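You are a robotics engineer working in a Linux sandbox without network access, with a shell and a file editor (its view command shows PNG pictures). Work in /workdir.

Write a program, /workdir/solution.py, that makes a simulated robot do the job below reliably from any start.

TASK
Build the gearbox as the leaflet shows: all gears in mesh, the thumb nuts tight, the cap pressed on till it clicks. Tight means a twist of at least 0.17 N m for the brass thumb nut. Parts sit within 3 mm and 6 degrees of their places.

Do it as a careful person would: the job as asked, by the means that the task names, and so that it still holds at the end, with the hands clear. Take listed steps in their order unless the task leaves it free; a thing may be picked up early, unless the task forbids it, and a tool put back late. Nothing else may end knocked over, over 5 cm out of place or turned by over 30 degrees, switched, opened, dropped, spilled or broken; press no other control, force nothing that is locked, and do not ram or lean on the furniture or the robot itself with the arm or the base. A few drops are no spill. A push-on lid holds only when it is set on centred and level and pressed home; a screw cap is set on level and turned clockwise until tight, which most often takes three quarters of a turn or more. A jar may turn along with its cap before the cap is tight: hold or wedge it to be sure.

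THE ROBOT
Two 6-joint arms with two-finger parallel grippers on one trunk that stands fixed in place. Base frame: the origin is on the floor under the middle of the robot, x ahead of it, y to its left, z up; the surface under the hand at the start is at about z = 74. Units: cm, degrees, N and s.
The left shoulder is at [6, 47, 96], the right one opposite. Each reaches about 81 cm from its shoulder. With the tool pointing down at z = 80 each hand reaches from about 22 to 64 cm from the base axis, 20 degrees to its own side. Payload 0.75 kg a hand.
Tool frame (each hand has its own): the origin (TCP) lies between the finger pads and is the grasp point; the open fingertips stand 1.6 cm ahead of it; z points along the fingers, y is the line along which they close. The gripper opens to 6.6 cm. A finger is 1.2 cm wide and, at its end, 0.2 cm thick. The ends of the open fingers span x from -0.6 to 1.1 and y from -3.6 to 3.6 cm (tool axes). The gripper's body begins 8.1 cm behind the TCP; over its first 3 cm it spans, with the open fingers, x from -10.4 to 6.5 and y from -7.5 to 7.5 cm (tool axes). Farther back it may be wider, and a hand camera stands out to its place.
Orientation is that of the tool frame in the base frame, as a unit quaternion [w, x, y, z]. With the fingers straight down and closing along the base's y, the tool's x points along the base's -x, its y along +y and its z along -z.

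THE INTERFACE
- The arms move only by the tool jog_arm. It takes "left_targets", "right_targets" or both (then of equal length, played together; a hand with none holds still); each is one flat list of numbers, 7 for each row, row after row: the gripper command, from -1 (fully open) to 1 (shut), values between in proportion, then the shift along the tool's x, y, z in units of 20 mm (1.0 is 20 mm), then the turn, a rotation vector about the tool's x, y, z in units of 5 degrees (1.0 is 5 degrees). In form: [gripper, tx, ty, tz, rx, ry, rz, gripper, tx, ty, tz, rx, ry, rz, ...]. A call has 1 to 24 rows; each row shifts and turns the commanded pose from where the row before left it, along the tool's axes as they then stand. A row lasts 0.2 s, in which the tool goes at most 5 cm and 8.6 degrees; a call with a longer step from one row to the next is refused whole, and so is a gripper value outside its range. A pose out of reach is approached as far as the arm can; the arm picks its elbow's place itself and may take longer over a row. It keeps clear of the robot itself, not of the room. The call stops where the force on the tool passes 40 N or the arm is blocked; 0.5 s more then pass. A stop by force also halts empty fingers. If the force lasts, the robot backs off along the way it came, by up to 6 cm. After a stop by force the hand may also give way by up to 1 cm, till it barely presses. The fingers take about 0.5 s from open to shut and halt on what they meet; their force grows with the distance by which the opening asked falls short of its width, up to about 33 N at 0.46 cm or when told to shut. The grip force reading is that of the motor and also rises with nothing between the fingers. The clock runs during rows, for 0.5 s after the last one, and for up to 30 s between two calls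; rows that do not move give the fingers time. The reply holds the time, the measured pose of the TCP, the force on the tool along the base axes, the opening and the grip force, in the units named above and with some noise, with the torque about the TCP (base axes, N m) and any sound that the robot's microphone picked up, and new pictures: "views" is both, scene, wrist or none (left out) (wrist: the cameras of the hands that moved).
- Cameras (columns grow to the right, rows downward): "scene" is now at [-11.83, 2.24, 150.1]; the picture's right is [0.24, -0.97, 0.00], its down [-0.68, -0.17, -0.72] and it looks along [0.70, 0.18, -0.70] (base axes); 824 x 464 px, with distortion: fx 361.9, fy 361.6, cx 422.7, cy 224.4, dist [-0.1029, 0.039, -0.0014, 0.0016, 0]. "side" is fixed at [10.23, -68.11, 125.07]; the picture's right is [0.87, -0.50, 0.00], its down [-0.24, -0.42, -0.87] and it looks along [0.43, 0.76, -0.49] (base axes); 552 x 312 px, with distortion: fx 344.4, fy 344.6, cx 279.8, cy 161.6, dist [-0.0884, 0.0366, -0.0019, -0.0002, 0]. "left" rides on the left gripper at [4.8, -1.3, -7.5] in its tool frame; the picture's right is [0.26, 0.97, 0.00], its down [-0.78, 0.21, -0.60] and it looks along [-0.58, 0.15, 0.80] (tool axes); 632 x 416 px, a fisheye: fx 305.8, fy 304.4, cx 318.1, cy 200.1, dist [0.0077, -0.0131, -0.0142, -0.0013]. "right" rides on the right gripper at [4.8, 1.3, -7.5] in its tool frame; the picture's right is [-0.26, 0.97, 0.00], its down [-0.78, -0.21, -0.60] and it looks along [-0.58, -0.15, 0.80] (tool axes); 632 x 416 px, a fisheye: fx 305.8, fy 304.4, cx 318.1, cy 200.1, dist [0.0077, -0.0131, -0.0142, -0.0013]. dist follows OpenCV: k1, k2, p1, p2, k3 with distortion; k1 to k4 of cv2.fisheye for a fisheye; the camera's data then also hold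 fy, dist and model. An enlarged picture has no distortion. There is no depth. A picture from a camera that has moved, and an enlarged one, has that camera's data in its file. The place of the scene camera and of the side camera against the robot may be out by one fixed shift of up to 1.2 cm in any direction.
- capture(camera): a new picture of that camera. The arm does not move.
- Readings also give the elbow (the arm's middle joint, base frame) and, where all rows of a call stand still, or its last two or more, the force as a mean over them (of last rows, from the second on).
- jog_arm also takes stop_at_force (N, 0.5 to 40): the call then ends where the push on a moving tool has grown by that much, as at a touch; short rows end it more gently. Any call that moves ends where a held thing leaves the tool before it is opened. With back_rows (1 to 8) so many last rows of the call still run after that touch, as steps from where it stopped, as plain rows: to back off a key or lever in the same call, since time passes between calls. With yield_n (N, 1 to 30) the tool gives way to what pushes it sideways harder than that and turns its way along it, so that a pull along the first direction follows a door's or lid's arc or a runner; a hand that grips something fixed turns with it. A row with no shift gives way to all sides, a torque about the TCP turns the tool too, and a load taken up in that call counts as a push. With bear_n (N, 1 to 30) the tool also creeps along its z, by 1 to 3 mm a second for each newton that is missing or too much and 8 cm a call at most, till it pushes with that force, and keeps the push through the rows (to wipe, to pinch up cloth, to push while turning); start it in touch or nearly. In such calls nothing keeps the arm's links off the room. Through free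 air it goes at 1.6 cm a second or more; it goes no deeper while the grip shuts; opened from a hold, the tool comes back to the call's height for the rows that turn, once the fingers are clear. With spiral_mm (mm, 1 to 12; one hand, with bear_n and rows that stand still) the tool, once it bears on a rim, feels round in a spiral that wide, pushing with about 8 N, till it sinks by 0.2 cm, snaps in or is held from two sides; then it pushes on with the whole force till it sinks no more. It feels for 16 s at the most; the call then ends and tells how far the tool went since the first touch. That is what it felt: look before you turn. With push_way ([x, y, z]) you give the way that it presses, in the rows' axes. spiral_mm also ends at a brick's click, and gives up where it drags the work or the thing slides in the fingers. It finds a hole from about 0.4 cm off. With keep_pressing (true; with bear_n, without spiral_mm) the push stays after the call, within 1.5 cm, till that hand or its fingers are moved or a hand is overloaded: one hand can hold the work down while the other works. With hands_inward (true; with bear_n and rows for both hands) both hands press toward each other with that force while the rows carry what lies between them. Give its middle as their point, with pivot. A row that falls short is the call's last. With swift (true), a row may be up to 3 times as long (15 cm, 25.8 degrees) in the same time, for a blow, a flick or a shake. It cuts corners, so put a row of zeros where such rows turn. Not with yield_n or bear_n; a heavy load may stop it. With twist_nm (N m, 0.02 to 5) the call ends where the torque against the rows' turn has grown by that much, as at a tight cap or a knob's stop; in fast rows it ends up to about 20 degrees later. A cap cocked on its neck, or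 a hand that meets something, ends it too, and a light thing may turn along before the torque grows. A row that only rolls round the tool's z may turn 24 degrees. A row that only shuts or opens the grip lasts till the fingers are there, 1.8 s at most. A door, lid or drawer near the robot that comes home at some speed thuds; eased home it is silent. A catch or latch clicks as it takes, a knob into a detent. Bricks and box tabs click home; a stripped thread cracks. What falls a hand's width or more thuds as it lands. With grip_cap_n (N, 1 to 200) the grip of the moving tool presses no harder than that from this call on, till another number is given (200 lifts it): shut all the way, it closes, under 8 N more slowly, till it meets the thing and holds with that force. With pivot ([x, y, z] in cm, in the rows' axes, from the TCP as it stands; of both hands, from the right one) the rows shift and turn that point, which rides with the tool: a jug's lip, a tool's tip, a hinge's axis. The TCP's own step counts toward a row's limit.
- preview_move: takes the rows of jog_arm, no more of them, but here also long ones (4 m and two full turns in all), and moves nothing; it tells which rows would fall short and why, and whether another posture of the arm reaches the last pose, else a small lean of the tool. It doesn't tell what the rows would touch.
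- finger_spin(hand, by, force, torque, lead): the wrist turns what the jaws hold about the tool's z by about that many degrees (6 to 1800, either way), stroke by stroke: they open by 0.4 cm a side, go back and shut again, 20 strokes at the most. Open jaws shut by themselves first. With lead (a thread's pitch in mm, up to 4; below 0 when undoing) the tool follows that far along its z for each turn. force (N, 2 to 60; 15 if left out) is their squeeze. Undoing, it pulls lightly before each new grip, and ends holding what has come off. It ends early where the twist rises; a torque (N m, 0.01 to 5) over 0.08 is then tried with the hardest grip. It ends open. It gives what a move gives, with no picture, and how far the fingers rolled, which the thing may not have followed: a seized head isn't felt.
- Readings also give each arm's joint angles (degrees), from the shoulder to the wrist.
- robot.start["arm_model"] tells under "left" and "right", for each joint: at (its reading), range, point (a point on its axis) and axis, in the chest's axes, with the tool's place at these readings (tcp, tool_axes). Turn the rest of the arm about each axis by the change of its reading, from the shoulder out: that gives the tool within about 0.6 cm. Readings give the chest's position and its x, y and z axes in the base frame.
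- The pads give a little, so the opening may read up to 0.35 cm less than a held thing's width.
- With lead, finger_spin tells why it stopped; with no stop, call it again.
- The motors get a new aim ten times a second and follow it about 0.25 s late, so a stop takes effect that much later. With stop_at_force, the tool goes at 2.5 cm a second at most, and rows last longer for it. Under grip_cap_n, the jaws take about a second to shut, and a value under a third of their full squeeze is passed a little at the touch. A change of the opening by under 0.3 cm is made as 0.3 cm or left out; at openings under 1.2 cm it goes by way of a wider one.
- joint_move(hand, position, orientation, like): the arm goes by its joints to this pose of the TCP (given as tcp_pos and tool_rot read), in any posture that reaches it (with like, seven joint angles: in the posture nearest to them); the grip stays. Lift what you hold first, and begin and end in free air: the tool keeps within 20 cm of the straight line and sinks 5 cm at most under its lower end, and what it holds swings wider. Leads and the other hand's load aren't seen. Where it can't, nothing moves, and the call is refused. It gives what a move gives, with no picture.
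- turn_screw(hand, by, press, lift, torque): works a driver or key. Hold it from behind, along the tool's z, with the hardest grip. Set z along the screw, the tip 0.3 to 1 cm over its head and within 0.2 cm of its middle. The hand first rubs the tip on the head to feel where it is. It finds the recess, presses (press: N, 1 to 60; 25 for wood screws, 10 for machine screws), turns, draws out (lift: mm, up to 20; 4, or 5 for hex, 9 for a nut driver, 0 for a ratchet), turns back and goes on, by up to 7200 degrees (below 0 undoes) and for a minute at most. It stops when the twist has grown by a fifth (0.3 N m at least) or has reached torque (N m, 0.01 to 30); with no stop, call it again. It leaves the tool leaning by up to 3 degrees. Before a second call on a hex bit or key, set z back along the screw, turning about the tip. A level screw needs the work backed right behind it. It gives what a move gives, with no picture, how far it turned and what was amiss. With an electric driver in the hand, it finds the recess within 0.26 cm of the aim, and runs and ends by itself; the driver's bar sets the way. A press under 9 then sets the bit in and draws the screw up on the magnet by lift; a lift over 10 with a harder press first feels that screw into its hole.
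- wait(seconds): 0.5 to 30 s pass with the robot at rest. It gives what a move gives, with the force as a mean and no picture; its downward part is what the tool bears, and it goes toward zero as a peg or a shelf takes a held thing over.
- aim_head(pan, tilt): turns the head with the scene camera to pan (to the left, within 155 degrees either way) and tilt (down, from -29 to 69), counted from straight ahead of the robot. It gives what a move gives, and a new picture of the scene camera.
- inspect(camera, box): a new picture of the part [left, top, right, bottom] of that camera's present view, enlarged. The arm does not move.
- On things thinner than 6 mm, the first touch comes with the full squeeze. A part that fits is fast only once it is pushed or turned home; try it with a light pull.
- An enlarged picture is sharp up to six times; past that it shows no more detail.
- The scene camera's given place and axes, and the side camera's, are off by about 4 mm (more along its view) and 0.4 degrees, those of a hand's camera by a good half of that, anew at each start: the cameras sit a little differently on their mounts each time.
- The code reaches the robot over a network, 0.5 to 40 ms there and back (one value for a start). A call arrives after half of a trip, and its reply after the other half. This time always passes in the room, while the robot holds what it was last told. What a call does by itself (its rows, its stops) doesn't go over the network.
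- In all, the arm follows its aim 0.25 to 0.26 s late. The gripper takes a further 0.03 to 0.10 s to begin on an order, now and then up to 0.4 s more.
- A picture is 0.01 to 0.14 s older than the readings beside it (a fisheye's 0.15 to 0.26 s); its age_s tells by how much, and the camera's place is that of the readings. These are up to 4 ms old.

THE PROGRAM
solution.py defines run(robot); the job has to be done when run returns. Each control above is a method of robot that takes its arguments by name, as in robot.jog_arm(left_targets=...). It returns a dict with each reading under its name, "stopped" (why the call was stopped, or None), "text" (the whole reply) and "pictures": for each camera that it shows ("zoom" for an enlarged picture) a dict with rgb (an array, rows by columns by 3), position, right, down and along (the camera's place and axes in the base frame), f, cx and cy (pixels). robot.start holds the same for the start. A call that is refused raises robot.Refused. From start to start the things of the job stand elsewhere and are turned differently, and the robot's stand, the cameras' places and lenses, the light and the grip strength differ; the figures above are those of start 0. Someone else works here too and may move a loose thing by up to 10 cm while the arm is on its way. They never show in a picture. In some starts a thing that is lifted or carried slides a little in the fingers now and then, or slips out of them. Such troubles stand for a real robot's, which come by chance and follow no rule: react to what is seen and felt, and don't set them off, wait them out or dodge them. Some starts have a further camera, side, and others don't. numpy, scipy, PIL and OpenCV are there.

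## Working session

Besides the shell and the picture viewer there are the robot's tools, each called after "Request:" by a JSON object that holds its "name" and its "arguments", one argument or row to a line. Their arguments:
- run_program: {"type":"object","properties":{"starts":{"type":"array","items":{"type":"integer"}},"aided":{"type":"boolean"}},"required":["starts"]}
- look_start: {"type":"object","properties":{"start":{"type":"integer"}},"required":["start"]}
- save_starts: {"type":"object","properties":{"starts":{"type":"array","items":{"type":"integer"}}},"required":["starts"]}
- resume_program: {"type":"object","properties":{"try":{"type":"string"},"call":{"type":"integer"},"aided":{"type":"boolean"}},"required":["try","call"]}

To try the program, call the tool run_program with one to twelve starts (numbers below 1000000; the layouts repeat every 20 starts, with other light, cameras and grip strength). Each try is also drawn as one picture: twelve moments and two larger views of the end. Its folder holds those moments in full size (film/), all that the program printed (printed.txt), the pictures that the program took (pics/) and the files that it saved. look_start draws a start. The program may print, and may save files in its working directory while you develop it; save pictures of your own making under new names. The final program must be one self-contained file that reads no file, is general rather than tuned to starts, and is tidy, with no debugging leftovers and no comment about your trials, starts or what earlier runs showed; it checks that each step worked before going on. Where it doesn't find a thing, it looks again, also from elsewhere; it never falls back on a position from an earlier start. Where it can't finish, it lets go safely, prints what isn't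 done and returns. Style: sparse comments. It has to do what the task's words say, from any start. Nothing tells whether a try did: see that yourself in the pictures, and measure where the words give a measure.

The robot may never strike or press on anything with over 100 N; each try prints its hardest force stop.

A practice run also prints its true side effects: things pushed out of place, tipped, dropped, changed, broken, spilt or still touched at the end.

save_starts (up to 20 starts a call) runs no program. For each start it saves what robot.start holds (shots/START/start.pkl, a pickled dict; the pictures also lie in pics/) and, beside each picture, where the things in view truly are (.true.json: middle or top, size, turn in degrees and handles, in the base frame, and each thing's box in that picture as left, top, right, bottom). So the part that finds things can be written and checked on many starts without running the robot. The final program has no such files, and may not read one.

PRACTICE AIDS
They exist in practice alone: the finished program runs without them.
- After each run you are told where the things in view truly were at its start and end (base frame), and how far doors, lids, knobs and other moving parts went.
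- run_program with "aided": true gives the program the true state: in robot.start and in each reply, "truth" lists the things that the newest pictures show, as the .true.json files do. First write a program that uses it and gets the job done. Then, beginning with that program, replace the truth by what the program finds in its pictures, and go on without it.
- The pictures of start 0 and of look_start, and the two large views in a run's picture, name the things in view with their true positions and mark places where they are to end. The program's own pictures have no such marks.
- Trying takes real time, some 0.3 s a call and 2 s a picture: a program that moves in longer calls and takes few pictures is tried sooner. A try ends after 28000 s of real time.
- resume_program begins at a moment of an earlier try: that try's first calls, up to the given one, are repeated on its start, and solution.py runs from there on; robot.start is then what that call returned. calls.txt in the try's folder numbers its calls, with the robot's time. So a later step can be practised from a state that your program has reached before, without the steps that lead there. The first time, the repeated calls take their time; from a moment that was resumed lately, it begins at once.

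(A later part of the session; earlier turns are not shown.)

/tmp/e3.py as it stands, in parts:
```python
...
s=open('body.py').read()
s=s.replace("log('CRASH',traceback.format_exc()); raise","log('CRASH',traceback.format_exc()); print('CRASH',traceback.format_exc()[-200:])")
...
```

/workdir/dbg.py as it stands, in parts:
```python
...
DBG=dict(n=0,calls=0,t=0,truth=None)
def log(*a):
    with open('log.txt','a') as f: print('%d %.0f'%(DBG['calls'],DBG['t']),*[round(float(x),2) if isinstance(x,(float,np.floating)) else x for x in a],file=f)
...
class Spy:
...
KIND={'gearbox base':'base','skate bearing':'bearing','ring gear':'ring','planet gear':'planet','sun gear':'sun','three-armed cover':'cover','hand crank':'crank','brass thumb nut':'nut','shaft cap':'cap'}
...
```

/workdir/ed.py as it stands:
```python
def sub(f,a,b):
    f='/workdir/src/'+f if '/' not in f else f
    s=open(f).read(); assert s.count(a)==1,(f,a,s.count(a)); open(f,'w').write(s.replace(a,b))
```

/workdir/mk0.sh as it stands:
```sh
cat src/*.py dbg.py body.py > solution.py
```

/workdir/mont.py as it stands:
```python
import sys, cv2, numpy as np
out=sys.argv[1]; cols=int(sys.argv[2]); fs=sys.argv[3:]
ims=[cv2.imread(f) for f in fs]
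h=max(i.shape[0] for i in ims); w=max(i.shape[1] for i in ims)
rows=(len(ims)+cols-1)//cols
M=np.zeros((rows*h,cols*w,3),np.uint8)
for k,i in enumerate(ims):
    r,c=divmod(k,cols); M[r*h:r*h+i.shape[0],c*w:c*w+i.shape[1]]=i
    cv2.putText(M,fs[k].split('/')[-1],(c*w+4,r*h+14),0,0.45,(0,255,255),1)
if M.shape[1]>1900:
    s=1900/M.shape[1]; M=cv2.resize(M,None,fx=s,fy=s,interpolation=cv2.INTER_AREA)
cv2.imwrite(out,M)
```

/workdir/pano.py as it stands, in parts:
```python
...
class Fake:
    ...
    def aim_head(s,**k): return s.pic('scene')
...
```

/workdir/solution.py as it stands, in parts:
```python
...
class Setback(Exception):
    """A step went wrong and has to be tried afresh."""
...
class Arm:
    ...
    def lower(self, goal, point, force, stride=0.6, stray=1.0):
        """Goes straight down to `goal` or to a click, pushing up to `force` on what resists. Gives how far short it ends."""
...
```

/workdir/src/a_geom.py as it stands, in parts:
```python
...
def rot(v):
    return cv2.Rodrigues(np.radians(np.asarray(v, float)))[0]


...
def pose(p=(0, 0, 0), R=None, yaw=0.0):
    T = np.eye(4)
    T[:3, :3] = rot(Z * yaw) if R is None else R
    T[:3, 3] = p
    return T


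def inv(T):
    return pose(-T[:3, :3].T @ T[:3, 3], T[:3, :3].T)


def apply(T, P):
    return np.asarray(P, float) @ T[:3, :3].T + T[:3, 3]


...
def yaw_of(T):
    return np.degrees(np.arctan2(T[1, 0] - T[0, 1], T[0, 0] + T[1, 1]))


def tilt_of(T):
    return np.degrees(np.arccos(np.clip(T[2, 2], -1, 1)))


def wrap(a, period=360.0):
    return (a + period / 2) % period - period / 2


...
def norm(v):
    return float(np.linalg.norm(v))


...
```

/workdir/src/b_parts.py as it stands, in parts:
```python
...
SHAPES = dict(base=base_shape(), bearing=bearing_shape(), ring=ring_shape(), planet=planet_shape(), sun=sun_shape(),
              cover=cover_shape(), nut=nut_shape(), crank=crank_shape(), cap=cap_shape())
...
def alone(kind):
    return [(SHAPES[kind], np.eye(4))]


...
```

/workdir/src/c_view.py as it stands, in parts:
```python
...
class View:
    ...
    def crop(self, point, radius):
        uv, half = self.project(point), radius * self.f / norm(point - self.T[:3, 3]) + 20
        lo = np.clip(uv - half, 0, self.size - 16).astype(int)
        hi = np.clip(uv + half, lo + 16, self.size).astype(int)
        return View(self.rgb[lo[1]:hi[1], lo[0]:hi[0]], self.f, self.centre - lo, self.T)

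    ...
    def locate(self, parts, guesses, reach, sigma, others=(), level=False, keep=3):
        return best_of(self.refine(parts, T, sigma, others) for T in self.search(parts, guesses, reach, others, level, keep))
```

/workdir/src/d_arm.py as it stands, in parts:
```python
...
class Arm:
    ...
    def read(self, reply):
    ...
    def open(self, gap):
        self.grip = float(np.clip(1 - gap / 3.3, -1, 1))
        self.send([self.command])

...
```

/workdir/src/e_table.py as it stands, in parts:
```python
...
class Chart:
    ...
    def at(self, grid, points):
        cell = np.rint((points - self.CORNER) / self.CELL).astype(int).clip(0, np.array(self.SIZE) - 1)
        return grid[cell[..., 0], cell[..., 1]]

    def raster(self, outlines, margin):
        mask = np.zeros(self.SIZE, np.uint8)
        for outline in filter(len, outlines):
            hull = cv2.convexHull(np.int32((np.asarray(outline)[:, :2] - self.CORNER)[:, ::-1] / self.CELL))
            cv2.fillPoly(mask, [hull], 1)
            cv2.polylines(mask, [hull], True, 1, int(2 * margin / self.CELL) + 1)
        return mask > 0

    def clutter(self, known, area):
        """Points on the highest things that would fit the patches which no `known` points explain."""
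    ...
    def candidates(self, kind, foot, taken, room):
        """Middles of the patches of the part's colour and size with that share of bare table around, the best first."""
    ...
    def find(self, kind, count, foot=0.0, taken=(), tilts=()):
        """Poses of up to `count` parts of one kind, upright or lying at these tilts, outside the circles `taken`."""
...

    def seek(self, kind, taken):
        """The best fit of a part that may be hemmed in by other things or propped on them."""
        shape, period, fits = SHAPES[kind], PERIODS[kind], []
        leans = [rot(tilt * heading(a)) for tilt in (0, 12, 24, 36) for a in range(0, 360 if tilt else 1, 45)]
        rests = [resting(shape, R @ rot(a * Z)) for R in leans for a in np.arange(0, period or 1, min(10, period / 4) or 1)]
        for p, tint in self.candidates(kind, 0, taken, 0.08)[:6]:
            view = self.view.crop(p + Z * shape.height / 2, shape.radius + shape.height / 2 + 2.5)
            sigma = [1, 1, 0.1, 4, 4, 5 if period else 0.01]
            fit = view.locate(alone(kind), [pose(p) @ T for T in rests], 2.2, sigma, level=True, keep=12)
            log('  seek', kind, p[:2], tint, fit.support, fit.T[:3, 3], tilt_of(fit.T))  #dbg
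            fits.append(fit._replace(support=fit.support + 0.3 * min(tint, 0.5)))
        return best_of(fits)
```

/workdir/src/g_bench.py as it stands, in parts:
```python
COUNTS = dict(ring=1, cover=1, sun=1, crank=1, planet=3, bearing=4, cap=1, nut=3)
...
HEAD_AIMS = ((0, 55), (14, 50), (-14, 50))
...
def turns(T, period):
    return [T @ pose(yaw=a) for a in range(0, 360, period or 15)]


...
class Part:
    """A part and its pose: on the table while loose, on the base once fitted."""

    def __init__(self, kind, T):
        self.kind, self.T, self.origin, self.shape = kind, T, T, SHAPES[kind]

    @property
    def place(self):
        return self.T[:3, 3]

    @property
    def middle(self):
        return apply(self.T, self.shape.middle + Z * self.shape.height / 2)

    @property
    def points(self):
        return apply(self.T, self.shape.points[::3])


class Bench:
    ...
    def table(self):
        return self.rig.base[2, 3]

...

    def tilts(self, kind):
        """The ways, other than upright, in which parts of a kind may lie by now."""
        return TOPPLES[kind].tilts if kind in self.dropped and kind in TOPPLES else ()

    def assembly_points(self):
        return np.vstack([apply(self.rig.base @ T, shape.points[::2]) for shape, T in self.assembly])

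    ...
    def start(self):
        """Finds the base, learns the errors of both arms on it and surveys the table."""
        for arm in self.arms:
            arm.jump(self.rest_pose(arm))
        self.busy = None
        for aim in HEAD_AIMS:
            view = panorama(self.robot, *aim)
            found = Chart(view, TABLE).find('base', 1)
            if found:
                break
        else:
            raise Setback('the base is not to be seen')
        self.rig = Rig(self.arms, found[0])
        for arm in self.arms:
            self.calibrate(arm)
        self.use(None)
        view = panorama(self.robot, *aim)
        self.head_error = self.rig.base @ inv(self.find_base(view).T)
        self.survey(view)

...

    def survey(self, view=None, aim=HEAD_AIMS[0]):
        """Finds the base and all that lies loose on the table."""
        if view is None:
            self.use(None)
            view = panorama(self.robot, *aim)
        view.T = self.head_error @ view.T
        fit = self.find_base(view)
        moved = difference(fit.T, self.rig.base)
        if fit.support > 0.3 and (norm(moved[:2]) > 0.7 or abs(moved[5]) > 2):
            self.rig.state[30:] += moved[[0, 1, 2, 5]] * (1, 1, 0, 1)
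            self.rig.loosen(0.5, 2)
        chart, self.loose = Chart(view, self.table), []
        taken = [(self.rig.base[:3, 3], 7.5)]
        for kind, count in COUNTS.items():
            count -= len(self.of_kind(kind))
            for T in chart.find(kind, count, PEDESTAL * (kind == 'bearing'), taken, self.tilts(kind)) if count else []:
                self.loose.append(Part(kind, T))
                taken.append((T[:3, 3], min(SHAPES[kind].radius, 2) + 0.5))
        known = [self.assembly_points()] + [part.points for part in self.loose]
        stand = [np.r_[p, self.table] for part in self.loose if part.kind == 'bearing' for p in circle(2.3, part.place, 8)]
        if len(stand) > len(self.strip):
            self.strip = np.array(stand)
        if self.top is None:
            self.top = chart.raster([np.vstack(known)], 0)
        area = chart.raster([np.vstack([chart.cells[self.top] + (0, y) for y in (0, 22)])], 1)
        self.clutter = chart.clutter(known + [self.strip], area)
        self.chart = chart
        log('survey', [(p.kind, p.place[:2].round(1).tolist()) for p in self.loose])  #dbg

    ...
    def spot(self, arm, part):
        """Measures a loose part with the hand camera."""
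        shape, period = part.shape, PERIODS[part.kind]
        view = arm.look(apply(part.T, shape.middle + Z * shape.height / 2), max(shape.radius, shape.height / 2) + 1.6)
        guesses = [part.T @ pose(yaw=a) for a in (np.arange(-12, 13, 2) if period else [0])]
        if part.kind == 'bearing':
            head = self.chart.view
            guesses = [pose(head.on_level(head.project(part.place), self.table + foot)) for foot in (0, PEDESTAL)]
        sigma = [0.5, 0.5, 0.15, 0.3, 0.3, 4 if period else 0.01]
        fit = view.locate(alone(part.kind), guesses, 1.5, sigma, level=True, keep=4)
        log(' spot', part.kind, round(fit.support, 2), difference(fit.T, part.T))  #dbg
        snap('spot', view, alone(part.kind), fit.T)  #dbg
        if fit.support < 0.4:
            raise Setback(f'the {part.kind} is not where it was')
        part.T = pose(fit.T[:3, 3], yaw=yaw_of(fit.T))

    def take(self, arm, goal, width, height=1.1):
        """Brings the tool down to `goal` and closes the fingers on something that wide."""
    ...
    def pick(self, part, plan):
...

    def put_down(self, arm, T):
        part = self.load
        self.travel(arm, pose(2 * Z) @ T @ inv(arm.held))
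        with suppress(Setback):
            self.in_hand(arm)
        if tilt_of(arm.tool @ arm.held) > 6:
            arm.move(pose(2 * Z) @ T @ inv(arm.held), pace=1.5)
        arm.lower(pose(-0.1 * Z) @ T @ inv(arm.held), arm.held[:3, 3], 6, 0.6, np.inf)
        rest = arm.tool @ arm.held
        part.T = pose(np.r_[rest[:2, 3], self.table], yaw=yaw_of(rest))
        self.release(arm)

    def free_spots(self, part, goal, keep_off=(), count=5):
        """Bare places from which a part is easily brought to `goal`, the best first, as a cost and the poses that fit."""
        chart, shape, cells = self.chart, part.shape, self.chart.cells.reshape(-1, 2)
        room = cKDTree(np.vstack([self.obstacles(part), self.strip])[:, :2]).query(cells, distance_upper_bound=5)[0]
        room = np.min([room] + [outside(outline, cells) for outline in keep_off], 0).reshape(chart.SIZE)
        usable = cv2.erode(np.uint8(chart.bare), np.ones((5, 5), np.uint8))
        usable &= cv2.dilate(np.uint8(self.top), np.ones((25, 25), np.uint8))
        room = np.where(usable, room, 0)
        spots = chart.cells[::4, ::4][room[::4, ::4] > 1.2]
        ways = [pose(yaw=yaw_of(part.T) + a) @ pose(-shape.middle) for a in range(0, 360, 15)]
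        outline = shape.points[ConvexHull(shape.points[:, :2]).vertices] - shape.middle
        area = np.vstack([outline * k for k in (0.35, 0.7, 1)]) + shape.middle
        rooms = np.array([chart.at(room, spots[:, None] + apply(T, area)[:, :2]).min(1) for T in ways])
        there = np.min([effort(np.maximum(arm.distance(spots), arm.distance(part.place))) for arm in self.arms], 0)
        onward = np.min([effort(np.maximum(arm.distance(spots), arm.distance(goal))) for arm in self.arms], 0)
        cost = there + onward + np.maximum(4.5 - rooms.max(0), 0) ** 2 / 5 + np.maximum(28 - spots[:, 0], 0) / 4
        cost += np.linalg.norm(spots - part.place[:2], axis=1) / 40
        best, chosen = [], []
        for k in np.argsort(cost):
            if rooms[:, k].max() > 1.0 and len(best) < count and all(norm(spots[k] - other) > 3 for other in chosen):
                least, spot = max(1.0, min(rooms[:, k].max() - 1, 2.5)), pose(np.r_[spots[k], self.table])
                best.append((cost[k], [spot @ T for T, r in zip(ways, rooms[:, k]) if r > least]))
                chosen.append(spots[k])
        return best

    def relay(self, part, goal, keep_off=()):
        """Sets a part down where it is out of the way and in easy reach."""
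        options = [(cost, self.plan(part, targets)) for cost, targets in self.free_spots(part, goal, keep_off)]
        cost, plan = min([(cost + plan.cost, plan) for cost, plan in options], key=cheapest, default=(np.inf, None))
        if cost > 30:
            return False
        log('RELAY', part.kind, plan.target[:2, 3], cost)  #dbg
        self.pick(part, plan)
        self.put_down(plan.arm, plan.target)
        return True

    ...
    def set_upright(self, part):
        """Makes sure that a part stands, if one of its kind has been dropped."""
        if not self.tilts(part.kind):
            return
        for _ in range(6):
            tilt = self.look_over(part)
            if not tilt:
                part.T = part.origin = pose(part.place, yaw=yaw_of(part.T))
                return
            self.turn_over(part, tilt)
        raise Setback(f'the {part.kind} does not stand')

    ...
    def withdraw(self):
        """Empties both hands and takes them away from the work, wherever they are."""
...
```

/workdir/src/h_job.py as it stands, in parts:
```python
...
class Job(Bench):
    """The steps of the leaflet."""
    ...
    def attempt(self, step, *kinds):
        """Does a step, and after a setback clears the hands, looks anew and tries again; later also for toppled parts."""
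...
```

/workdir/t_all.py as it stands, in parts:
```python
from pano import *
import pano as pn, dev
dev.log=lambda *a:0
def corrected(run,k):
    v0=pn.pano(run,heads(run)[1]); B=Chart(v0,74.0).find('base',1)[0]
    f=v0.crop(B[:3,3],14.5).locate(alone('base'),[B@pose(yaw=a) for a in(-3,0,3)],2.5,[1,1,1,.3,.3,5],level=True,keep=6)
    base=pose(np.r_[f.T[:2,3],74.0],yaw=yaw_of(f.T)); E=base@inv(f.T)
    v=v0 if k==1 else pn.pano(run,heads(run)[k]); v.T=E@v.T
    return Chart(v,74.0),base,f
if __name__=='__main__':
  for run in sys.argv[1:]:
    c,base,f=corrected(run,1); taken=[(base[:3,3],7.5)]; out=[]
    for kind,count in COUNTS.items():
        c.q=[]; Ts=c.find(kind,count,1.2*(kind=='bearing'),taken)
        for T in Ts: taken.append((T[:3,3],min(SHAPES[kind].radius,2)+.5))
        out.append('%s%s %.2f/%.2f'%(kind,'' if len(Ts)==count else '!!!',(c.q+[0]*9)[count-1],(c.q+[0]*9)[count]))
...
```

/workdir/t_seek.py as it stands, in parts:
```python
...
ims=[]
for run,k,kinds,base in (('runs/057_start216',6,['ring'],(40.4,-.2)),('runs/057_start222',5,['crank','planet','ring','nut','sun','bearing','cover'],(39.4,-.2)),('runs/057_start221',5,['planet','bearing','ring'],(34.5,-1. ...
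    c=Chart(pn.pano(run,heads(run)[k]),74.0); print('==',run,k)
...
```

```bash
cd /workdir && python3 - <<'E'
from ed import sub
sub('e_table.py','''    def seek(self, kind, taken):
        """The best fit of a part that may be hemmed in by other things or propped on them."""
''','''    def seek(self, kind, taken, area):
        """The best fit, within `area`, of a part that may be hemmed in by other things or propped on them."""
''')
sub('e_table.py',"""        for p, tint in self.candidates(kind, 0, taken, 0.08)[:6]:
            view = self.view.crop(p + Z * shape.height / 2, shape.radius + shape.height / 2 + 2.5)
            sigma = [1, 1, 0.1, 4, 4, 5 if period else 0.01]
            fit = view.locate(alone(kind), [pose(p) @ T for T in rests], 2.2, sigma, level=True, keep=12)
""","""        for p, tint in [(p, tint) for p, tint in self.candidates(kind, 0, taken, 0.08) if self.at(area, p[:2])][:6]:
            view, ray = self.view.crop(p + Z * shape.height / 2, shape.radius + shape.height / 2 + 2.5), p - self.view.T[:3, 3]
            guesses = [pose(p) @ T for T in rests if T[:3, 2] @ ray < -0.35 * norm(ray)]
            fit = view.locate(alone(kind), guesses, 2.2, [1, 1, 0.1, 4, 4, 5 if period else 0.01], level=True, keep=12)
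""")
E
cat > t_all2.py <<'E'
from t_all import *
for run in sys.argv[1:]:
    c,base,f=corrected(run,1); parts=[]; taken=[(base[:3,3],7.5)]
    for kind,count in COUNTS.items():
        for T in c.find(kind,count,1.2*(kind=='bearing'),taken): parts.append(Part(kind,T)); taken.append((T[:3,3],min(SHAPES[kind].radius,2)+.5))
    area=c.raster([np.vstack([p.points for p in parts]+[apply(base,SHAPES['base'].points)])],5); out=[]
    for kind in COUNTS:
        k=[i for i,p in enumerate(parts) if p.kind==kind][-1]
        a=c.seek(kind,taken[:k+1]+taken[k+2:],area); b=c.seek(kind,taken,area)
        out.append('%s %.2f%s(%d)/%.2f'%(kind,a.support,'' if norm(a.T[:2,3]-parts[k].place[:2])<1.6 else '!',tilt_of(a.T),b.support))
    print(run[-3:],' '.join(out),flush=True)
E
cat > t_old.py <<'E'
from t_all import *
src=open('bak/src_057/e_table.py').read(); ns=dict(dev.__dict__); exec(src,ns)
c,base,f=corrected('runs/057_start216',6); o=ns['Chart'](c.view,74.0)
print('old',[(p.round(1).tolist(),round(float(s),2)) for p,s in o.candidates('ring',0,[])],o.find('ring',1),'new',[T[:3,3] for T in c.find('ring',1)])
E
python3 t_old.py; (python3 t_all2.py runs/053_start20[0-5] > /tmp/o1.txt &  python3 t_all2.py runs/057_start21[68] runs/057_start22* > /tmp/o2.txt; wait); cat /tmp/o1.txt /tmp/o2.txt
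```

```text
old [([51.2, 27.0, 74.0], 0.1), ([54.5, 52.8, 74.0], 0.04)] [] new [array([51.28, 21.44, 74.  ])]
200 ring 0.93(0)/0.27 cover 0.88(0)/0.20 sun 0.84(0)/0.24 crank 0.79(0)/0.45 planet 0.78(0)/0.27 bearing 0.76(0)/0.00 cap 0.93(0)/0.54 nut 0.73(3)/0.46
201 ring 0.97(0)/0.29 cover 0.91(0)/0.00 sun 0.87(0)/0.44 crank 0.87(0)/0.49 planet 0.81(0)/0.41 bearing 0.78(0)/0.45 cap 1.02(0)/0.53 nut 0.68(11)/0.44
202 ring 0.96(0)/0.27 cover 0.88(0)/0.17 sun 0.83(0)/0.26 crank 0.88(0)/0.47 planet 0.76(0)/0.34 bearing 0.80(0)/0.45 cap 0.94(0)/0.56 nut 0.75(2)/0.42
203 ring 0.98(0)/0.35 cover 0.91(0)/0.00 sun 0.87(0)/0.28 crank 0.86(0)/0.47 planet 0.80(0)/0.34 bearing 0.82(0)/0.46 cap 0.99(0)/0.00 nut 0.74(9)/0.41
204 ring 0.99(0)/0.33 cover 0.91(0)/0.28 sun 0.88(0)/0.00 crank 0.92(0)/0.43 planet 0.80(0)/0.37 bearing 0.72(0)/0.49 cap 0.97(0)/0.50 nut 0.75(2)/0.51
205 ring 0.92(0)/0.26 cover 0.86(0)/0.23 sun 0.85(0)/0.00 crank 0.85(0)/0.45 planet 0.77(0)/0.29 bearing 0.91(1)/0.52 cap 0.94(0)/0.51 nut 0.73(1)/0.49
216 ring 0.97(0)/0.25 cover 0.84(0)/0.18 sun 0.82(0)/0.60 crank 0.79(0)/0.79 planet 0.76(0)/0.37 bearing 0.79(0)/0.37 cap 0.98(0)/0.65 nut 0.76(1)/0.51
218 ring 0.97(0)/0.25 cover 0.90(0)/0.00 sun 0.86(0)/0.00 crank 0.90(0)/0.44 planet 0.79(0)/0.31 bearing 0.82(0)/0.42 cap 1.01(0)/0.60 nut 0.70(1)/0.47
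220 ring 0.91(0)/0.23 cover 0.87(0)/0.00 sun 0.80(0)/0.32 crank 0.79(1)/0.46 planet 0.74(0)/0.28 bearing 0.71(0)/0.48 cap 0.94(0)/0.58 nut 0.71(2)/0.45
221 ring 0.94(0)/0.28 cover 0.91(0)/0.00 sun 0.86(0)/0.00 crank 0.87(0)/0.51 planet 0.80(0)/0.31 bearing 0.77(0)/0.43 cap 1.00(0)/0.47 nut 0.68(0)/0.51
222 ring 0.96(0)/0.36 cover 0.88(0)/0.23 sun 0.83(0)/0.37 crank 0.88(0)/0.45 planet 0.78(0)/0.30 bearing 0.84(0)/0.45 cap 0.95(0)/0.60 nut 0.69(11)/0.49
223 ring 0.98(0)/0.31 cover 0.89(0)/0.00 sun 0.87(0)/0.28 crank 0.87(0)/0.47 planet 0.82(0)/0.26 bearing 0.77(0)/0.47 cap 0.97(0)/0.00 nut 0.65(11)/0.41
```

```bash
cd /workdir && python3 - <<'E'
from ed import sub
sub('a_geom.py','''def wrap(a, period=360.0):''','''def settled(T):
    """The pose set upright, unless it leans clearly."""
    return T if tilt_of(T) > 5 else pose(T[:3, 3], yaw=yaw_of(T))


def wrap(a, period=360.0):''')
sub('e_table.py',"""            view, ray = self.view.crop(p + Z * shape.height / 2, shape.radius + shape.height / 2 + 2.5), p - self.view.T[:3, 3]
""","""            view = self.view.crop(p + Z * shape.height / 2, shape.radius + shape.height / 2 + 2.5)
            ray = p - view.T[:3, 3]
""")
sub('g_bench.py','''    def survey(self, view=None, aim=HEAD_AIMS[0]):
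        """Finds the base and all that lies loose on the table."""
''','''    def survey(self, view=None, aim=HEAD_AIMS[0], sought=None):
        """Finds the base and all that lies loose on the table, looking harder for the kind that is `sought`."""
''')
sub('g_bench.py',"""        known = [self.assembly_points()] + [part.points for part in self.loose]
""","""        if sought and not self.on_table(sought):
            taken[1:] = [(part.place, 1.0) for part in self.loose]
            fit = chart.seek(sought, taken, chart.raster([chart.cells[self.top]], 5))
            self.loose += [Part(sought, settled(fit.T))] if fit.support > 0.6 else []
        known = [self.assembly_points()] + [part.points for part in self.loose]
""")
sub('g_bench.py','''    def tilts(self, kind):''','''    def on_table(self, kind):
        return [part for part in self.loose if part.kind == kind]

    def tilts(self, kind):''')
sub('g_bench.py',"""        sigma = [0.5, 0.5, 0.15, 0.3, 0.3, 4 if period else 0.01]
        fit = view.locate(alone(part.kind), guesses, 1.5, sigma, level=True, keep=4)
""","""        sigma = [0.5, 0.5, 0.15, 0.3, 0.3, 4 if period else 0.01]
        if part.propped:
            swings = [pose(part.place, rot(swing)) @ pose(-part.place) for swing in product(*[range(-12, 13, 4)] * 2, [0])]
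            guesses, sigma[2:5] = [swing @ T for swing in swings for T in guesses[::2]], (0.4, 4, 4)
        fit = view.locate(alone(part.kind), guesses, 1.5, sigma, level=True, keep=12 if part.propped else 4)
""")
sub('g_bench.py',"""        part.T = pose(fit.T[:3, 3], yaw=yaw_of(fit.T))

    def take""","""        part.T = settled(fit.T)

    def take""")
sub('g_bench.py',"""    @property
    def points(self):
        return apply(self.T, self.shape.points[::3])
""","""    @property
    def points(self):
        return apply(self.T, self.shape.points[::3])

    @property
    def propped(self):
        return 5 < tilt_of(self.T) < 45
""")
sub('g_bench.py',"""        if not self.tilts(part.kind):
            return
""","""        if part.propped or not self.tilts(part.kind):
            return
""")
sub('g_bench.py',"""    def put_down(self, arm, T):
        part = self.load
""",'''    def put_down(self, arm, T, leeway=np.inf):
        """Sets the load down at T, unless it meets something more than `leeway` above the table."""
        part = self.load
''')
sub('g_bench.py',"""        arm.lower(pose(-0.1 * Z) @ T @ inv(arm.held), arm.held[:3, 3], 6, 0.6, np.inf)
        rest = arm.tool @ arm.held
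""","""        short = arm.lower(pose(-0.1 * Z) @ T @ inv(arm.held), arm.held[:3, 3], 6, 0.6, np.inf)
        log(' put down', part.kind, short)  #dbg
        if short > leeway:
            self.clutter = np.vstack([self.clutter, Part(part.kind, T).points])
            raise Setback(f'something lies where the {part.kind} was to go')
        rest = arm.tool @ arm.held
""")
sub('g_bench.py',"self.put_down(plan.arm, plan.target)","self.put_down(plan.arm, plan.target, 0.7)")
sub('g_bench.py',"""        cost += np.linalg.norm(spots - part.place[:2], axis=1) / 40
""","""        cost += np.linalg.norm(spots - part.place[:2], axis=1) / 40 + 1.0 * ~chart.at(self.top, spots)
""")
sub('h_job.py',"""        for aim in HEAD_AIMS:
            if not any(part.kind == kind for part in self.loose):
                self.survey(aim=aim)
        parts = [part for part in self.loose if part.kind == kind]
        if not parts:
            raise Setback(f'no {kind} is to be seen')
        part = min(parts, key=lambda part: norm(part.place - self.rig.base[:3, 3]))
""","""        for sought, aim in product((None, kind), HEAD_AIMS):
            if not self.on_table(kind):
                self.survey(aim=aim, sought=sought)
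        if not self.on_table(kind):
            raise Setback(f'no {kind} is to be seen')
        part = min(self.on_table(kind), key=lambda part: norm(part.place - self.rig.base[:3, 3]))
""")
E
cp body.py body_drop.py
cat > body.py <<'E'
def run(robot):
    st0=pickle.load(open('/workdir/shots/221/start.pkl','rb'))
    robot=Spy(robot); st=dict(robot.start); st['arm_model']=st0['arm_model']; st['chest position']=st0['chest position']
    st['pictures']={s:robot.capture(camera=s)['pictures'][s] for s in ('left','right')}; robot.start=st
    job=Job(robot); job.attempt(job.start)
    def show():
        robot.aim_head(pan=0,tilt=55)
        for t in DBG['truth']:
            if KIND.get(t['name']) in('planet','nut'): log('  TRUE',t['name'],t['centre'],t['yaw'],'tilt',t['tilt'])
    show()
    chart=job.chart; taken=[(job.rig.base[:3,3],7.5)]+[(p.place,1.0) for p in job.loose]
    fit=chart.seek('planet',taken,chart.raster([chart.cells[job.top]],5)); part=Part('planet',settled(fit.T)); job.loose.append(part)
    job.clutter=chart.clutter([job.assembly_points()]+[p.points for p in job.loose]+[job.strip],chart.raster([chart.cells[job.top]],1))
    log('found',fit.support,part.place,tilt_of(part.T))
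    try: log('relay',job.relay(part,job.rig.base[:3,3]))
    except Setback as e: log('SETBACK',e)
    job.withdraw(); job.survey(); show()
    for k,d in enumerate((1.9,0.8)):
        nut=min(job.on_table('nut'),key=lambda p:norm(p.place[:2]-(43,-25))); job.loose.remove(nut)
        part=min(job.on_table('planet'),key=lambda p:norm(p.place-nut.place))
        plan=job.plan(part,turns(pose(nut.place-d*X),0)); job.pick(part,plan)
        try: job.put_down(plan.arm,plan.target,0.7)
        except Setback as e: log('SETBACK',e)
        job.withdraw(); job.survey(); show()
E
sh mk0.sh; python3 -m py_compile solution.py
```

```text
(no output)
```

Request:
{"name": "save_starts", "arguments": {
  "starts": [221]
}}

```text
shots/221: start.pkl, pics/000_scene.true.json, pics/000_right.true.json, pics/000_left.true.json, pics/000_side.true.json
```

Request:
{"name": "resume_program", "arguments": {
  "try": "057_start221",
  "call": 143,
  "aided": true
}}

```text
start 221: the program ran to its end; ended at 366 s after 183 calls; force stops 0; side effects: none; picture: runs/059_start221/film.png
truly, at the start (base frame, cm): gearbox base middle [52.4, -5.0, 76.9], turned -83.0 degrees; skate bearing middle [35.1, -16.4, 75.5], turned -96.0 degrees; skate bearing middle [34.6, -21.8, 75.5], turned -96.0 degrees; skate bearing middle [34.1, -27.2, 75.5], turned -96.0 degrees; skate bearing middle [33.5, -32.6, 75.5], turned -96.0 degrees; ring gear middle [51.8, 16.7, 74.6], turned -106.0 degrees; planet gear middle [31.8, 1.3, 75.1], turned -70.0 degrees; planet gear middle [30.3, -6.3, 75.1], turned -10.0 degrees; planet gear middle [37.6, -7.2, 75.1], turned 24.0 degrees; sun gear middle [37.8, 18.5, 77.6], turned -90.0 degrees; three-armed cover middle [52.2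, -29.7, 75.1], turned -89.0 degrees; hand crank middle [38.4, 3.8, 75.7], turned -103.0 degrees; brass thumb nut middle [44.0, -19.8, 74.8], turned -115.0 degrees; brass thumb nut middle [42.4, -36.7, 74.8], turned 113.0 degrees; brass thumb nut middle [42.8, -31.9, 74.8], turned -18.0 degrees; shaft cap middle [36.1, 11.0, 74.7], turned 23.0 degrees
truly, at the end (base frame, cm): gearbox base middle [52.4, -5.0, 76.9], turned -83.0 degrees; skate bearing middle [35.1, -16.4, 75.5], turned -96.0 degrees; skate bearing middle [34.6, -21.8, 75.5], turned -96.0 degrees; skate bearing middle [34.1, -27.2, 75.5], turned -96.0 degrees; skate bearing middle [33.5, -32.6, 75.5], turned -96.0 degrees; ring gear middle [51.8, 16.7, 74.6], turned -106.0 degrees; planet gear middle [51.6, -19.2, 75.1], turned -99.0 degrees; planet gear middle [41.1, -25.3, 76.1], turned -48.0 degrees; planet gear middle [50.8, -38.7, 75.1], turned -15.0 degrees; sun gear middle [37.8, 18.5, 77.6], turned -90.0 degrees; three-armed cover middle [52.2, -29.7, 75.1], turned -89.0 degrees; hand crank middle [43.5, 10.4, 75.7], turned -42.0 degrees; brass thumb nut middle [43.0, -25.3, 74.8], turned -115.0 degrees; brass thumb nut middle [42.4, -36.7, 74.8], turned 113.0 degrees; brass thumb nut middle [42.9, -31.9, 74.8], turned -19.0 degrees; shaft cap middle [36.1, 11.0, 74.7], turned 23.0 degrees
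```

```bash
cd /workdir && cut -c1-200 runs/059_start221/log.txt; ls runs/059_start221/s | grep jpg | tr '\n' ' '
```

```text
1 0   TEXT ['taken']
2 0   TEXT ['taken']
26 197 calibrated left 4 0.57 [ 0.11  0.03 -0.11  0.49 -3.08 -0.1   0.16  0.01 -0.38 -0.06  0.18 -0.06 -0.23 -0.15 -0.  ] [ 53.1   -6.85  74.08 -83.56]
26 197  travel left [ 20.  40. 105.] level 88.5
42 218 calibrated right 4 0.8 [-0.27  0.21 -0.66  0.49 -0.32 -3.41 -0.01  0.14 -0.04 -0.03 -0.04 -0.04  0.01 -0.17 -0.03] [ 53.1   -6.68  74.2  -83.57]
42 218  travel right [ 20. -40. 105.] level 88.8
50 222  find_base 0.79 0.79 [-0.94 -1.09 -0.19 -0.02  0.09 -0.05] [-0.94 -1.09 -0.19 -0.03  0.09  0.  ]
50 222  find_base 0.79 0.79 [-0.   -0.    0.   -0.02  0.05  0.04] [-0.   -0.   -0.   -0.02  0.05  0.01]
50 222 survey [('ring', [52.4, 16.4]), ('cover', [54.0, -30.1]), ('sun', [38.4, 18.4]), ('crank', [42.4, 11.6]), ('planet', [50.1, -38.0]), ('planet', [52.1, -19.6]), ('bearing', [35.1, -22.1]), ('bea
51 230   TRUE planet gear [51.6, -19.2, 75.1] -99.0 tilt 0
51 230   TRUE planet gear [41.1, -25.3, 76.1] -48.0 tilt 36
51 230   TRUE planet gear [49.7, -37.6, 75.1] -21.0 tilt 0
51 230   TRUE brass thumb nut [43.0, -25.3, 74.8] -115.0 tilt 0
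51 230   TRUE brass thumb nut [42.4, -36.7, 74.8] 113.0 tilt 0
51 230   TRUE brass thumb nut [42.8, -31.9, 74.8] -18.0 tilt 0
51 230   seek planet [ 49.25 -37.5 ] 0.51 0.68 [ 50.22 -38.05  74.1 ] 0.4
51 230   seek planet [ 42.  -25.5] 0.4 0.62 [ 42.28 -25.66  75.31] 35.47
51 230   seek planet [ 50.  -43.5] 0.18 0.25 [ 49.28 -43.88  75.3 ] 35.98
51 230   seek planet [44.5  8.5] 0.08 0.26 [41.63  9.26 75.4 ] 36.32
51 230   seek planet [41.  11.5] 0.08 0.25 [40.14 10.93 74.94] 24.16
51 230   seek planet [ 52.5 -31.5] 0.03 0.28 [ 52.63 -33.62  75.42] 36.45
51 230 found 0.83 [ 50.22 -38.05  74.1 ] 0.0
51 230 RELAY planet [ 44. -19.] 2.52
51 230 PICK planet [ 50.22 -38.05  74.1 ] cost 0.25 right lean 0.0 stretch 45.45 47.61
51 230  travel right [ 50.51 -38.    81.55] level 81.6
54 237  spot planet 0.73 [-0.06  0.23  0.12 -0.02  0.04  0.26]
55 238    line [-3.11  1.21] 15.7
56 239    line [-3.74 -0.17] 15.3
57 240    line [-2.76 -1.31] 13.7
58 240    line [-1.11 -1.4 ] 11.7
59 241    line [ 0.85 -1.03] 9.9
60 242    line [ 0.9  -1.04] 9.8
61 242    line [ 0.77 -1.14] 9.7
62 243    line [ 0.82 -0.8 ] 9.7
64 245  dip [-0.74  0.6  -0.24]
65 246  gap 2.11 [-1.44  0.51 -1.16]
66 247  travel right [ 44.16 -18.88  79.03] level 82.6
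69 250  hand planet 0.56 2.11 [ 0.    0.01 -0.04  0.05 -0.31  0.01]
70 251    lower 0.0 [ 0.37 -1.05 13.24] [-8.7, -6.8, 3.3]
71 252    lower 0.0 [ 0.85 -0.62  7.38] [-1.0, -1.3, 4.0]
72 253    lower 0.0 [1.75 0.42 2.18] [1.9, 1.5, 3.9]
73 254    lower 0.0 [1.87 0.39 1.51] [6.9, 3.9, 13.5]
74 255    lower 3.0 [1.99 0.41 1.44] [7.9, 5.4, 13.2]
75 256    lower 6.0 [2.07 0.4  1.39] [5.7, 4.8, 17.6]
75 256  put down planet 0.14
78 259 relay True
81 262  travel right [ 20. -40. 105.] level 86.5
90 267  find_base 0.79 0.79 [-0.   -0.   -0.   -0.02  0.05  0.02] [-0.   -0.   -0.   -0.02  0.06 -0.  ]
90 267 survey [('ring', [52.4, 16.4]), ('cover', [54.0, -30.1]), ('sun', [38.4, 18.4]), ('crank', [42.4, 11.6]), ('planet', [44.2, -19.0]), ('planet', [52.1, -19.6]), ('bearing', [35.1, -22.1]), ('bea
91 273   TRUE planet gear [51.6, -19.2, 75.1] -99.0 tilt 0
91 273   TRUE planet gear [41.1, -25.3, 76.1] -48.0 tilt 36
91 273   TRUE planet gear [43.7, -18.7, 75.1] 9.0 tilt 0
91 273   TRUE brass thumb nut [43.0, -25.3, 74.8] -115.0 tilt 0
91 273   TRUE brass thumb nut [42.4, -36.7, 74.8] 113.0 tilt 0
91 273   TRUE brass thumb nut [42.8, -31.9, 74.8] -18.0 tilt 0
91 273 PICK planet [ 44.15 -19.01  74.2 ] cost 0.0 right lean 0.0 stretch 47.73 38.73
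91 273  travel right [ 44.39 -18.83  81.65] level 81.7
94 278  spot planet 0.69 [-0.02  0.04  0.04 -0.03  0.03  0.06]
95 279    line [ 0.96 -3.24] 13.1
96 280    line [-1.5 -1.8] 13.3
97 280    line [-2.3  -1.07] 13.3
98 281    line [-1.7  -0.82] 11.6
99 282    line [-1.32 -0.44] 10.3
100 282    line [-0.11  0.56] 8.8
102 284  dip [-0.18 -0.47  0.5 ]
103 285  gap 2.11 [-0.87 -0.66 -0.61]
104 286  travel right [ 41.59 -32.1   79.08] level 84.1
107 289  hand planet 0.63 2.11 [-0.05  0.01 -0.04  0.29  0.09 -0.01]
108 290    lower 0.0 [ 0.42  1.11 17.26] [0.7, 1.6, 9.3]
109 291    lower 0.0 [ 1.18  1.25 16.66] [-2.6, -0.6, 18.8]
110 292    lower 3.0 [ 0.61  1.21 15.66] [2.8, 2.5, 15.8]
111 293    lower 6.0 [ 0.71  1.32 15.48] [-4.3, -0.6, 18.7]
111 293  put down planet 1.55
111 293 SETBACK something lies where the planet was to go
114 296  travel right [ 51.17 -38.96  79.05] level 79.1
117 299  hand planet 0.59 2.11 [-0.11 -0.05 -0.09  1.66 -4.28  1.53]
118 300    lower 0.0 [ 0.36  0.92 12.52] [-10.1, -2.2, 3.8]
119 301    lower 0.0 [1.23 0.89 4.84] [0.7, -0.7, 4.1]
120 302    lower 0.0 [2.72 1.04 1.47] [3.0, 0.2, 8.3]
121 303    lower 0.0 [3.03 0.87 1.18] [4.4, 2.7, 13.6]
122 304    lower 3.0 [3.2  0.8  1.06] [8.8, 1.8, 15.1]
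123 305    lower 6.0 [3.25 0.61 0.58] [5.1, 2.4, 19.5]
123 305  put down planet 0.06
126 308  travel right [ 20. -40. 105.] level 81.3
135 313  find_base 0.79 0.79 [ 0.   -0.   -0.   -0.02  0.05 -0.01] [-0.   -0.   -0.   -0.02  0.06 -0.01]
135 313 survey [('ring', [52.4, 16.4]), ('cover', [54.0, -30.1]), ('sun', [38.4, 18.4]), ('crank', [42.4, 11.6]), ('planet', [51.2, -39.1]), ('planet', [52.1, -19.6]), ('bearing', [35.1, -22.1]), ('be
136 319   TRUE planet gear [51.6, -19.2, 75.1] -99.0 tilt 0
136 319   TRUE planet gear [41.1, -25.3, 76.1] -48.0 tilt 36
136 319   TRUE planet gear [50.8, -38.7, 75.1] -16.0 tilt 0
136 319   TRUE brass thumb nut [43.0, -25.3, 74.8] -115.0 tilt 0
136 319   TRUE brass thumb nut [42.4, -36.7, 74.8] 113.0 tilt 0
136 319   TRUE brass thumb nut [42.8, -31.9, 74.8] -19.0 tilt 0
136 319 PICK planet [ 51.17 -39.1   74.2 ] cost 0.0 right lean 0.0 stretch 46.19 39.77
136 319  travel right [ 51.46 -39.03  81.65] level 81.7
139 324  spot planet 0.75 [-0.    0.17  0.02 -0.04  0.03 -0.43]
140 325    line [-0.96 -1.56] 13.9
141 326    line [-1.61 -1.81] 13.6
142 327    line [-2.62 -2.02] 13.5
143 327    line [-2.   -2.09] 12.4
144 328    line [-0.07 -1.58] 9.7
145 329    line [ 1.16 -0.82] 8.5
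146 330    line [0.72 0.3 ] 8.3
148 331  dip [-0.18  0.42  1.39]
149 332  gap 2.11 [-0.28  0.51  0.88]
150 333  travel right [ 42.83 -32.16  79.24] level 81.2
153 336  hand planet 0.56 2.11 [-0.04  0.   -0.03  0.08 -0.18  0.08]
154 337    lower 0.0 [ 1.02  0.73 17.11] [2.1, 1.2, 13.7]
155 338    lower 0.0 [ 1.77  0.98 16.31] [0.1, -0.8, 19.0]
156 339    lower 3.0 [ 1.63  0.95 15.98] [5.2, 0.9, 16.9]
157 340    lower 6.0 [ 0.78  1.26 14.24] [5.7, 2.7, 17.1]
158 340    lower 6.0 [ 0.8   1.25 14.22] [4.4, 2.4, 19.8]
158 340  put down planet 1.42
158 340 SETBACK something lies where the planet was to go
161 344  travel right [ 51.44 -39.04  79.21] level 79.2
164 346  hand planet 0.56 2.11 [-0.09 -0.04 -0.24  1.43 -4.07  0.32]
165 348    lower 0.0 [-0.59  1.43 13.88] [-10.0, -1.1, 2.1]
166 348    lower 0.0 [0.01 0.97 7.  ] [-7.3, -0.8, 2.4]
167 350    lower 0.0 [1.39 1.07 2.24] [0.0, 0.2, 7.3]
168 350    lower 0.0 [2.42 1.37 1.36] [4.4, 0.0, 8.0]
169 351    lower 3.0 [2.65 1.26 1.09] [10.3, 0.5, 13.7]
170 352    lower 6.0 [2.73 1.23 1.02] [9.3, 0.0, 16.1]
170 352  put down planet 0.1
173 355  travel right [ 20. -40. 105.] level 81.2
182 361  find_base 0.79 0.79 [ 0.   -0.   -0.   -0.02  0.05 -0.02] [-0.   -0.   -0.   -0.02  0.05  0.01]
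182 361 survey [('ring', [52.4, 16.4]), ('cover', [54.0, -30.1]), ('sun', [38.4, 18.4]), ('crank', [42.4, 11.6]), ('planet', [51.2, -39.1]), ('planet', [52.1, -19.6]), ('bearing', [35.1, -22.1]), ('be
183 366   TRUE planet gear [51.6, -19.2, 75.1] -99.0 tilt 0
183 366   TRUE planet gear [41.1, -25.3, 76.1] -48.0 tilt 36
183 366   TRUE planet gear [50.8, -38.7, 75.1] -15.0 tilt 0
183 366   TRUE brass thumb nut [43.0, -25.3, 74.8] -115.0 tilt 0
183 366   TRUE brass thumb nut [42.4, -36.7, 74.8] 113.0 tilt 0
183 366   TRUE brass thumb nut [42.9, -31.9, 74.8] -19.0 tilt 0
0054_spot.jpg 0069_hand.jpg 0094_spot.jpg 0107_hand.jpg 0117_hand.jpg 0139_spot.jpg 0153_hand.jpg 0164_hand.jpg 
```

```bash
cd /workdir && python3 - <<'E'
s=open('body.py').read()
s=s.replace("[(p.place,1.0) for p in job.loose]","[(p.place,3.0 if p.kind=='planet' else 1.0) for p in job.loose]")
s=s[:s.index("    for k,d in enumerate")]
open('body.py','w').write(s)
E
sh mk0.sh; python3 -m py_compile solution.py
```

```text
(no output)
```

Request:
{"name": "resume_program", "arguments": {
  "try": "057_start221",
  "call": 143,
  "aided": true
}}

```text
start 221: the program ran to its end; ended at 277 s after 90 calls; force stops 0; side effects: none; picture: runs/060_start221/film.png
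truly, at the start (base frame, cm): gearbox base middle [52.4, -5.0, 76.9], turned -83.0 degrees; skate bearing middle [35.1, -16.4, 75.5], turned -96.0 degrees; skate bearing middle [34.6, -21.8, 75.5], turned -96.0 degrees; skate bearing middle [34.1, -27.2, 75.5], turned -96.0 degrees; skate bearing middle [33.5, -32.6, 75.5], turned -96.0 degrees; ring gear middle [51.8, 16.7, 74.6], turned -106.0 degrees; planet gear middle [31.8, 1.3, 75.1], turned -70.0 degrees; planet gear middle [30.3, -6.3, 75.1], turned -10.0 degrees; planet gear middle [37.6, -7.2, 75.1], turned 24.0 degrees; sun gear middle [37.8, 18.5, 77.6], turned -90.0 degrees; three-armed cover middle [52.2, -29.7, 75.1], turned -89.0 degrees; hand crank middle [38.4, 3.8, 75.7], turned -103.0 degrees; brass thumb nut middle [44.0, -19.8, 74.8], turned -115.0 degrees; brass thumb nut middle [42.4, -36.7, 74.8], turned 113.0 degrees; brass thumb nut middle [42.8, -31.9, 74.8], turned -18.0 degrees; shaft cap middle [36.1, 11.0, 74.7], turned 23.0 degrees
truly, at the end (base frame, cm): gearbox base middle [52.4, -5.0, 76.9], turned -83.0 degrees; skate bearing middle [35.1, -16.4, 75.5], turned -96.0 degrees; skate bearing middle [34.6, -21.8, 75.5], turned -96.0 degrees; skate bearing middle [34.1, -27.2, 75.5], turned -96.0 degrees; skate bearing middle [33.5, -32.6, 75.5], turned -96.0 degrees; ring gear middle [51.8, 16.7, 74.6], turned -106.0 degrees; planet gear middle [51.6, -19.2, 75.1], turned -99.0 degrees; planet gear middle [43.6, -20.7, 75.1], turned 169.0 degrees; planet gear middle [49.7, -37.6, 75.1], turned -21.0 degrees; sun gear middle [37.8, 18.5, 77.6], turned -90.0 degrees; three-armed cover middle [52.2, -29.7, 75.1], turned -89.0 degrees; hand crank middle [43.5, 10.4, 75.7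], turned -42.0 degrees; brass thumb nut middle [43.0, -25.3, 74.8], turned -115.0 degrees; brass thumb nut middle [42.4, -36.7, 74.8], turned 113.0 degrees; brass thumb nut middle [42.8, -31.9, 74.8], turned -18.0 degrees; shaft cap middle [36.1, 11.0, 74.7], turned 23.0 degrees
```

```bash
cd /workdir && d=$(ls -d runs/06*_start221 | tail -1); cut -c1-200 $d/log.txt | tail -n +16; python3 mont.py /tmp/a.png 2 $d/s/*.jpg
```

```text
51 228   seek planet [ 41.75 -25.75] 0.39 0.62 [ 42.24 -25.82  75.26] 35.5
51 228   seek planet [ 49.75 -43.5 ] 0.19 0.26 [ 49.29 -44.44  75.32] 36.93
51 228   seek planet [41.5 11. ] 0.09 0.26 [40.24 10.85 74.93] 25.05
51 228   seek planet [44.5   7.75] 0.08 0.25 [41.68  9.12 75.4 ] 36.43
51 228   seek planet [ 41.25 -36.75] 0.04 0.32 [ 41.84 -36.97  74.51] 11.84
51 228   seek planet [ 41.75 -32.  ] 0.04 0.32 [ 42.73 -32.18  74.09] 0.4
51 228 found 0.73 [ 42.24 -25.82  75.26] 35.5
51 228 RELAY planet [ 44. -21.] 3.25
51 228 PICK planet [ 42.24 -25.82  75.26] cost 1.57 right lean 20.0 stretch 35.21 39.54
51 228  travel right [ 40.66 -25.92  82.43] level 82.4
55 238  spot planet 0.61 [-0.06  0.1   0.11  0.6  -0.01  0.52]
56 240    line [-0.85 -1.88] 16.6
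57 241    line [-1.21 -2.82] 16.7
58 241    line [-2.38 -2.98] 16.9
59 242    line [-0.36 -1.38] 14.8
60 243    line [ 0.32 -0.83] 13.8
62 244  dip [-1.37  0.3  -0.67]
63 246  gap 2.11 [-1.95 -0.11 -1.16]
64 246  travel right [ 43.93 -21.08  79.3 ] level 79.3
68 254  hand planet 0.62 2.11 [ 0.   -0.03 -0.    0.08 -0.15 -0.99]
69 255    lower 0.0 [ 2.51  0.35 11.04] [-5.0, -4.9, 3.8]
70 256    lower 0.0 [ 0.94 -0.77  6.17] [1.9, 1.2, 4.6]
71 257    lower 0.0 [ 0.08 -0.77  1.8 ] [-1.6, -2.4, 4.5]
72 258    lower 0.0 [ 0.03 -0.73  1.39] [-7.0, -5.2, 5.8]
73 258    lower 3.0 [ 0.38 -0.65  1.4 ] [-6.2, -4.0, 6.3]
74 259    lower 6.0 [ 0.49 -1.05  0.97] [-2.9, -3.3, 8.6]
74 259  put down planet 0.1
77 262 relay True
80 266  travel right [ 20. -40. 105.] level 87.0
89 271  find_base 0.79 0.79 [-0.   -0.    0.   -0.02  0.05 -0.01] [-0.   -0.    0.   -0.02  0.05  0.01]
89 271 survey [('ring', [52.5, 16.3]), ('cover', [53.9, -30.3]), ('sun', [38.5, 18.2]), ('crank', [42.5, 11.5]), ('planet', [50.0, -38.2]), ('planet', [52.1, -19.8]), ('planet', [44.1, -21.2]), ('bear
90 277   TRUE planet gear [51.6, -19.2, 75.1] -99.0 tilt 0
90 277   TRUE planet gear [43.6, -20.7, 75.1] 169.0 tilt 0
90 277   TRUE planet gear [49.7, -37.6, 75.1] -21.0 tilt 0
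90 277   TRUE brass thumb nut [43.0, -25.3, 74.8] -115.0 tilt 0
90 277   TRUE brass thumb nut [42.4, -36.7, 74.8] 113.0 tilt 0
90 277   TRUE brass thumb nut [42.8, -31.9, 74.8] -18.0 tilt 0
```

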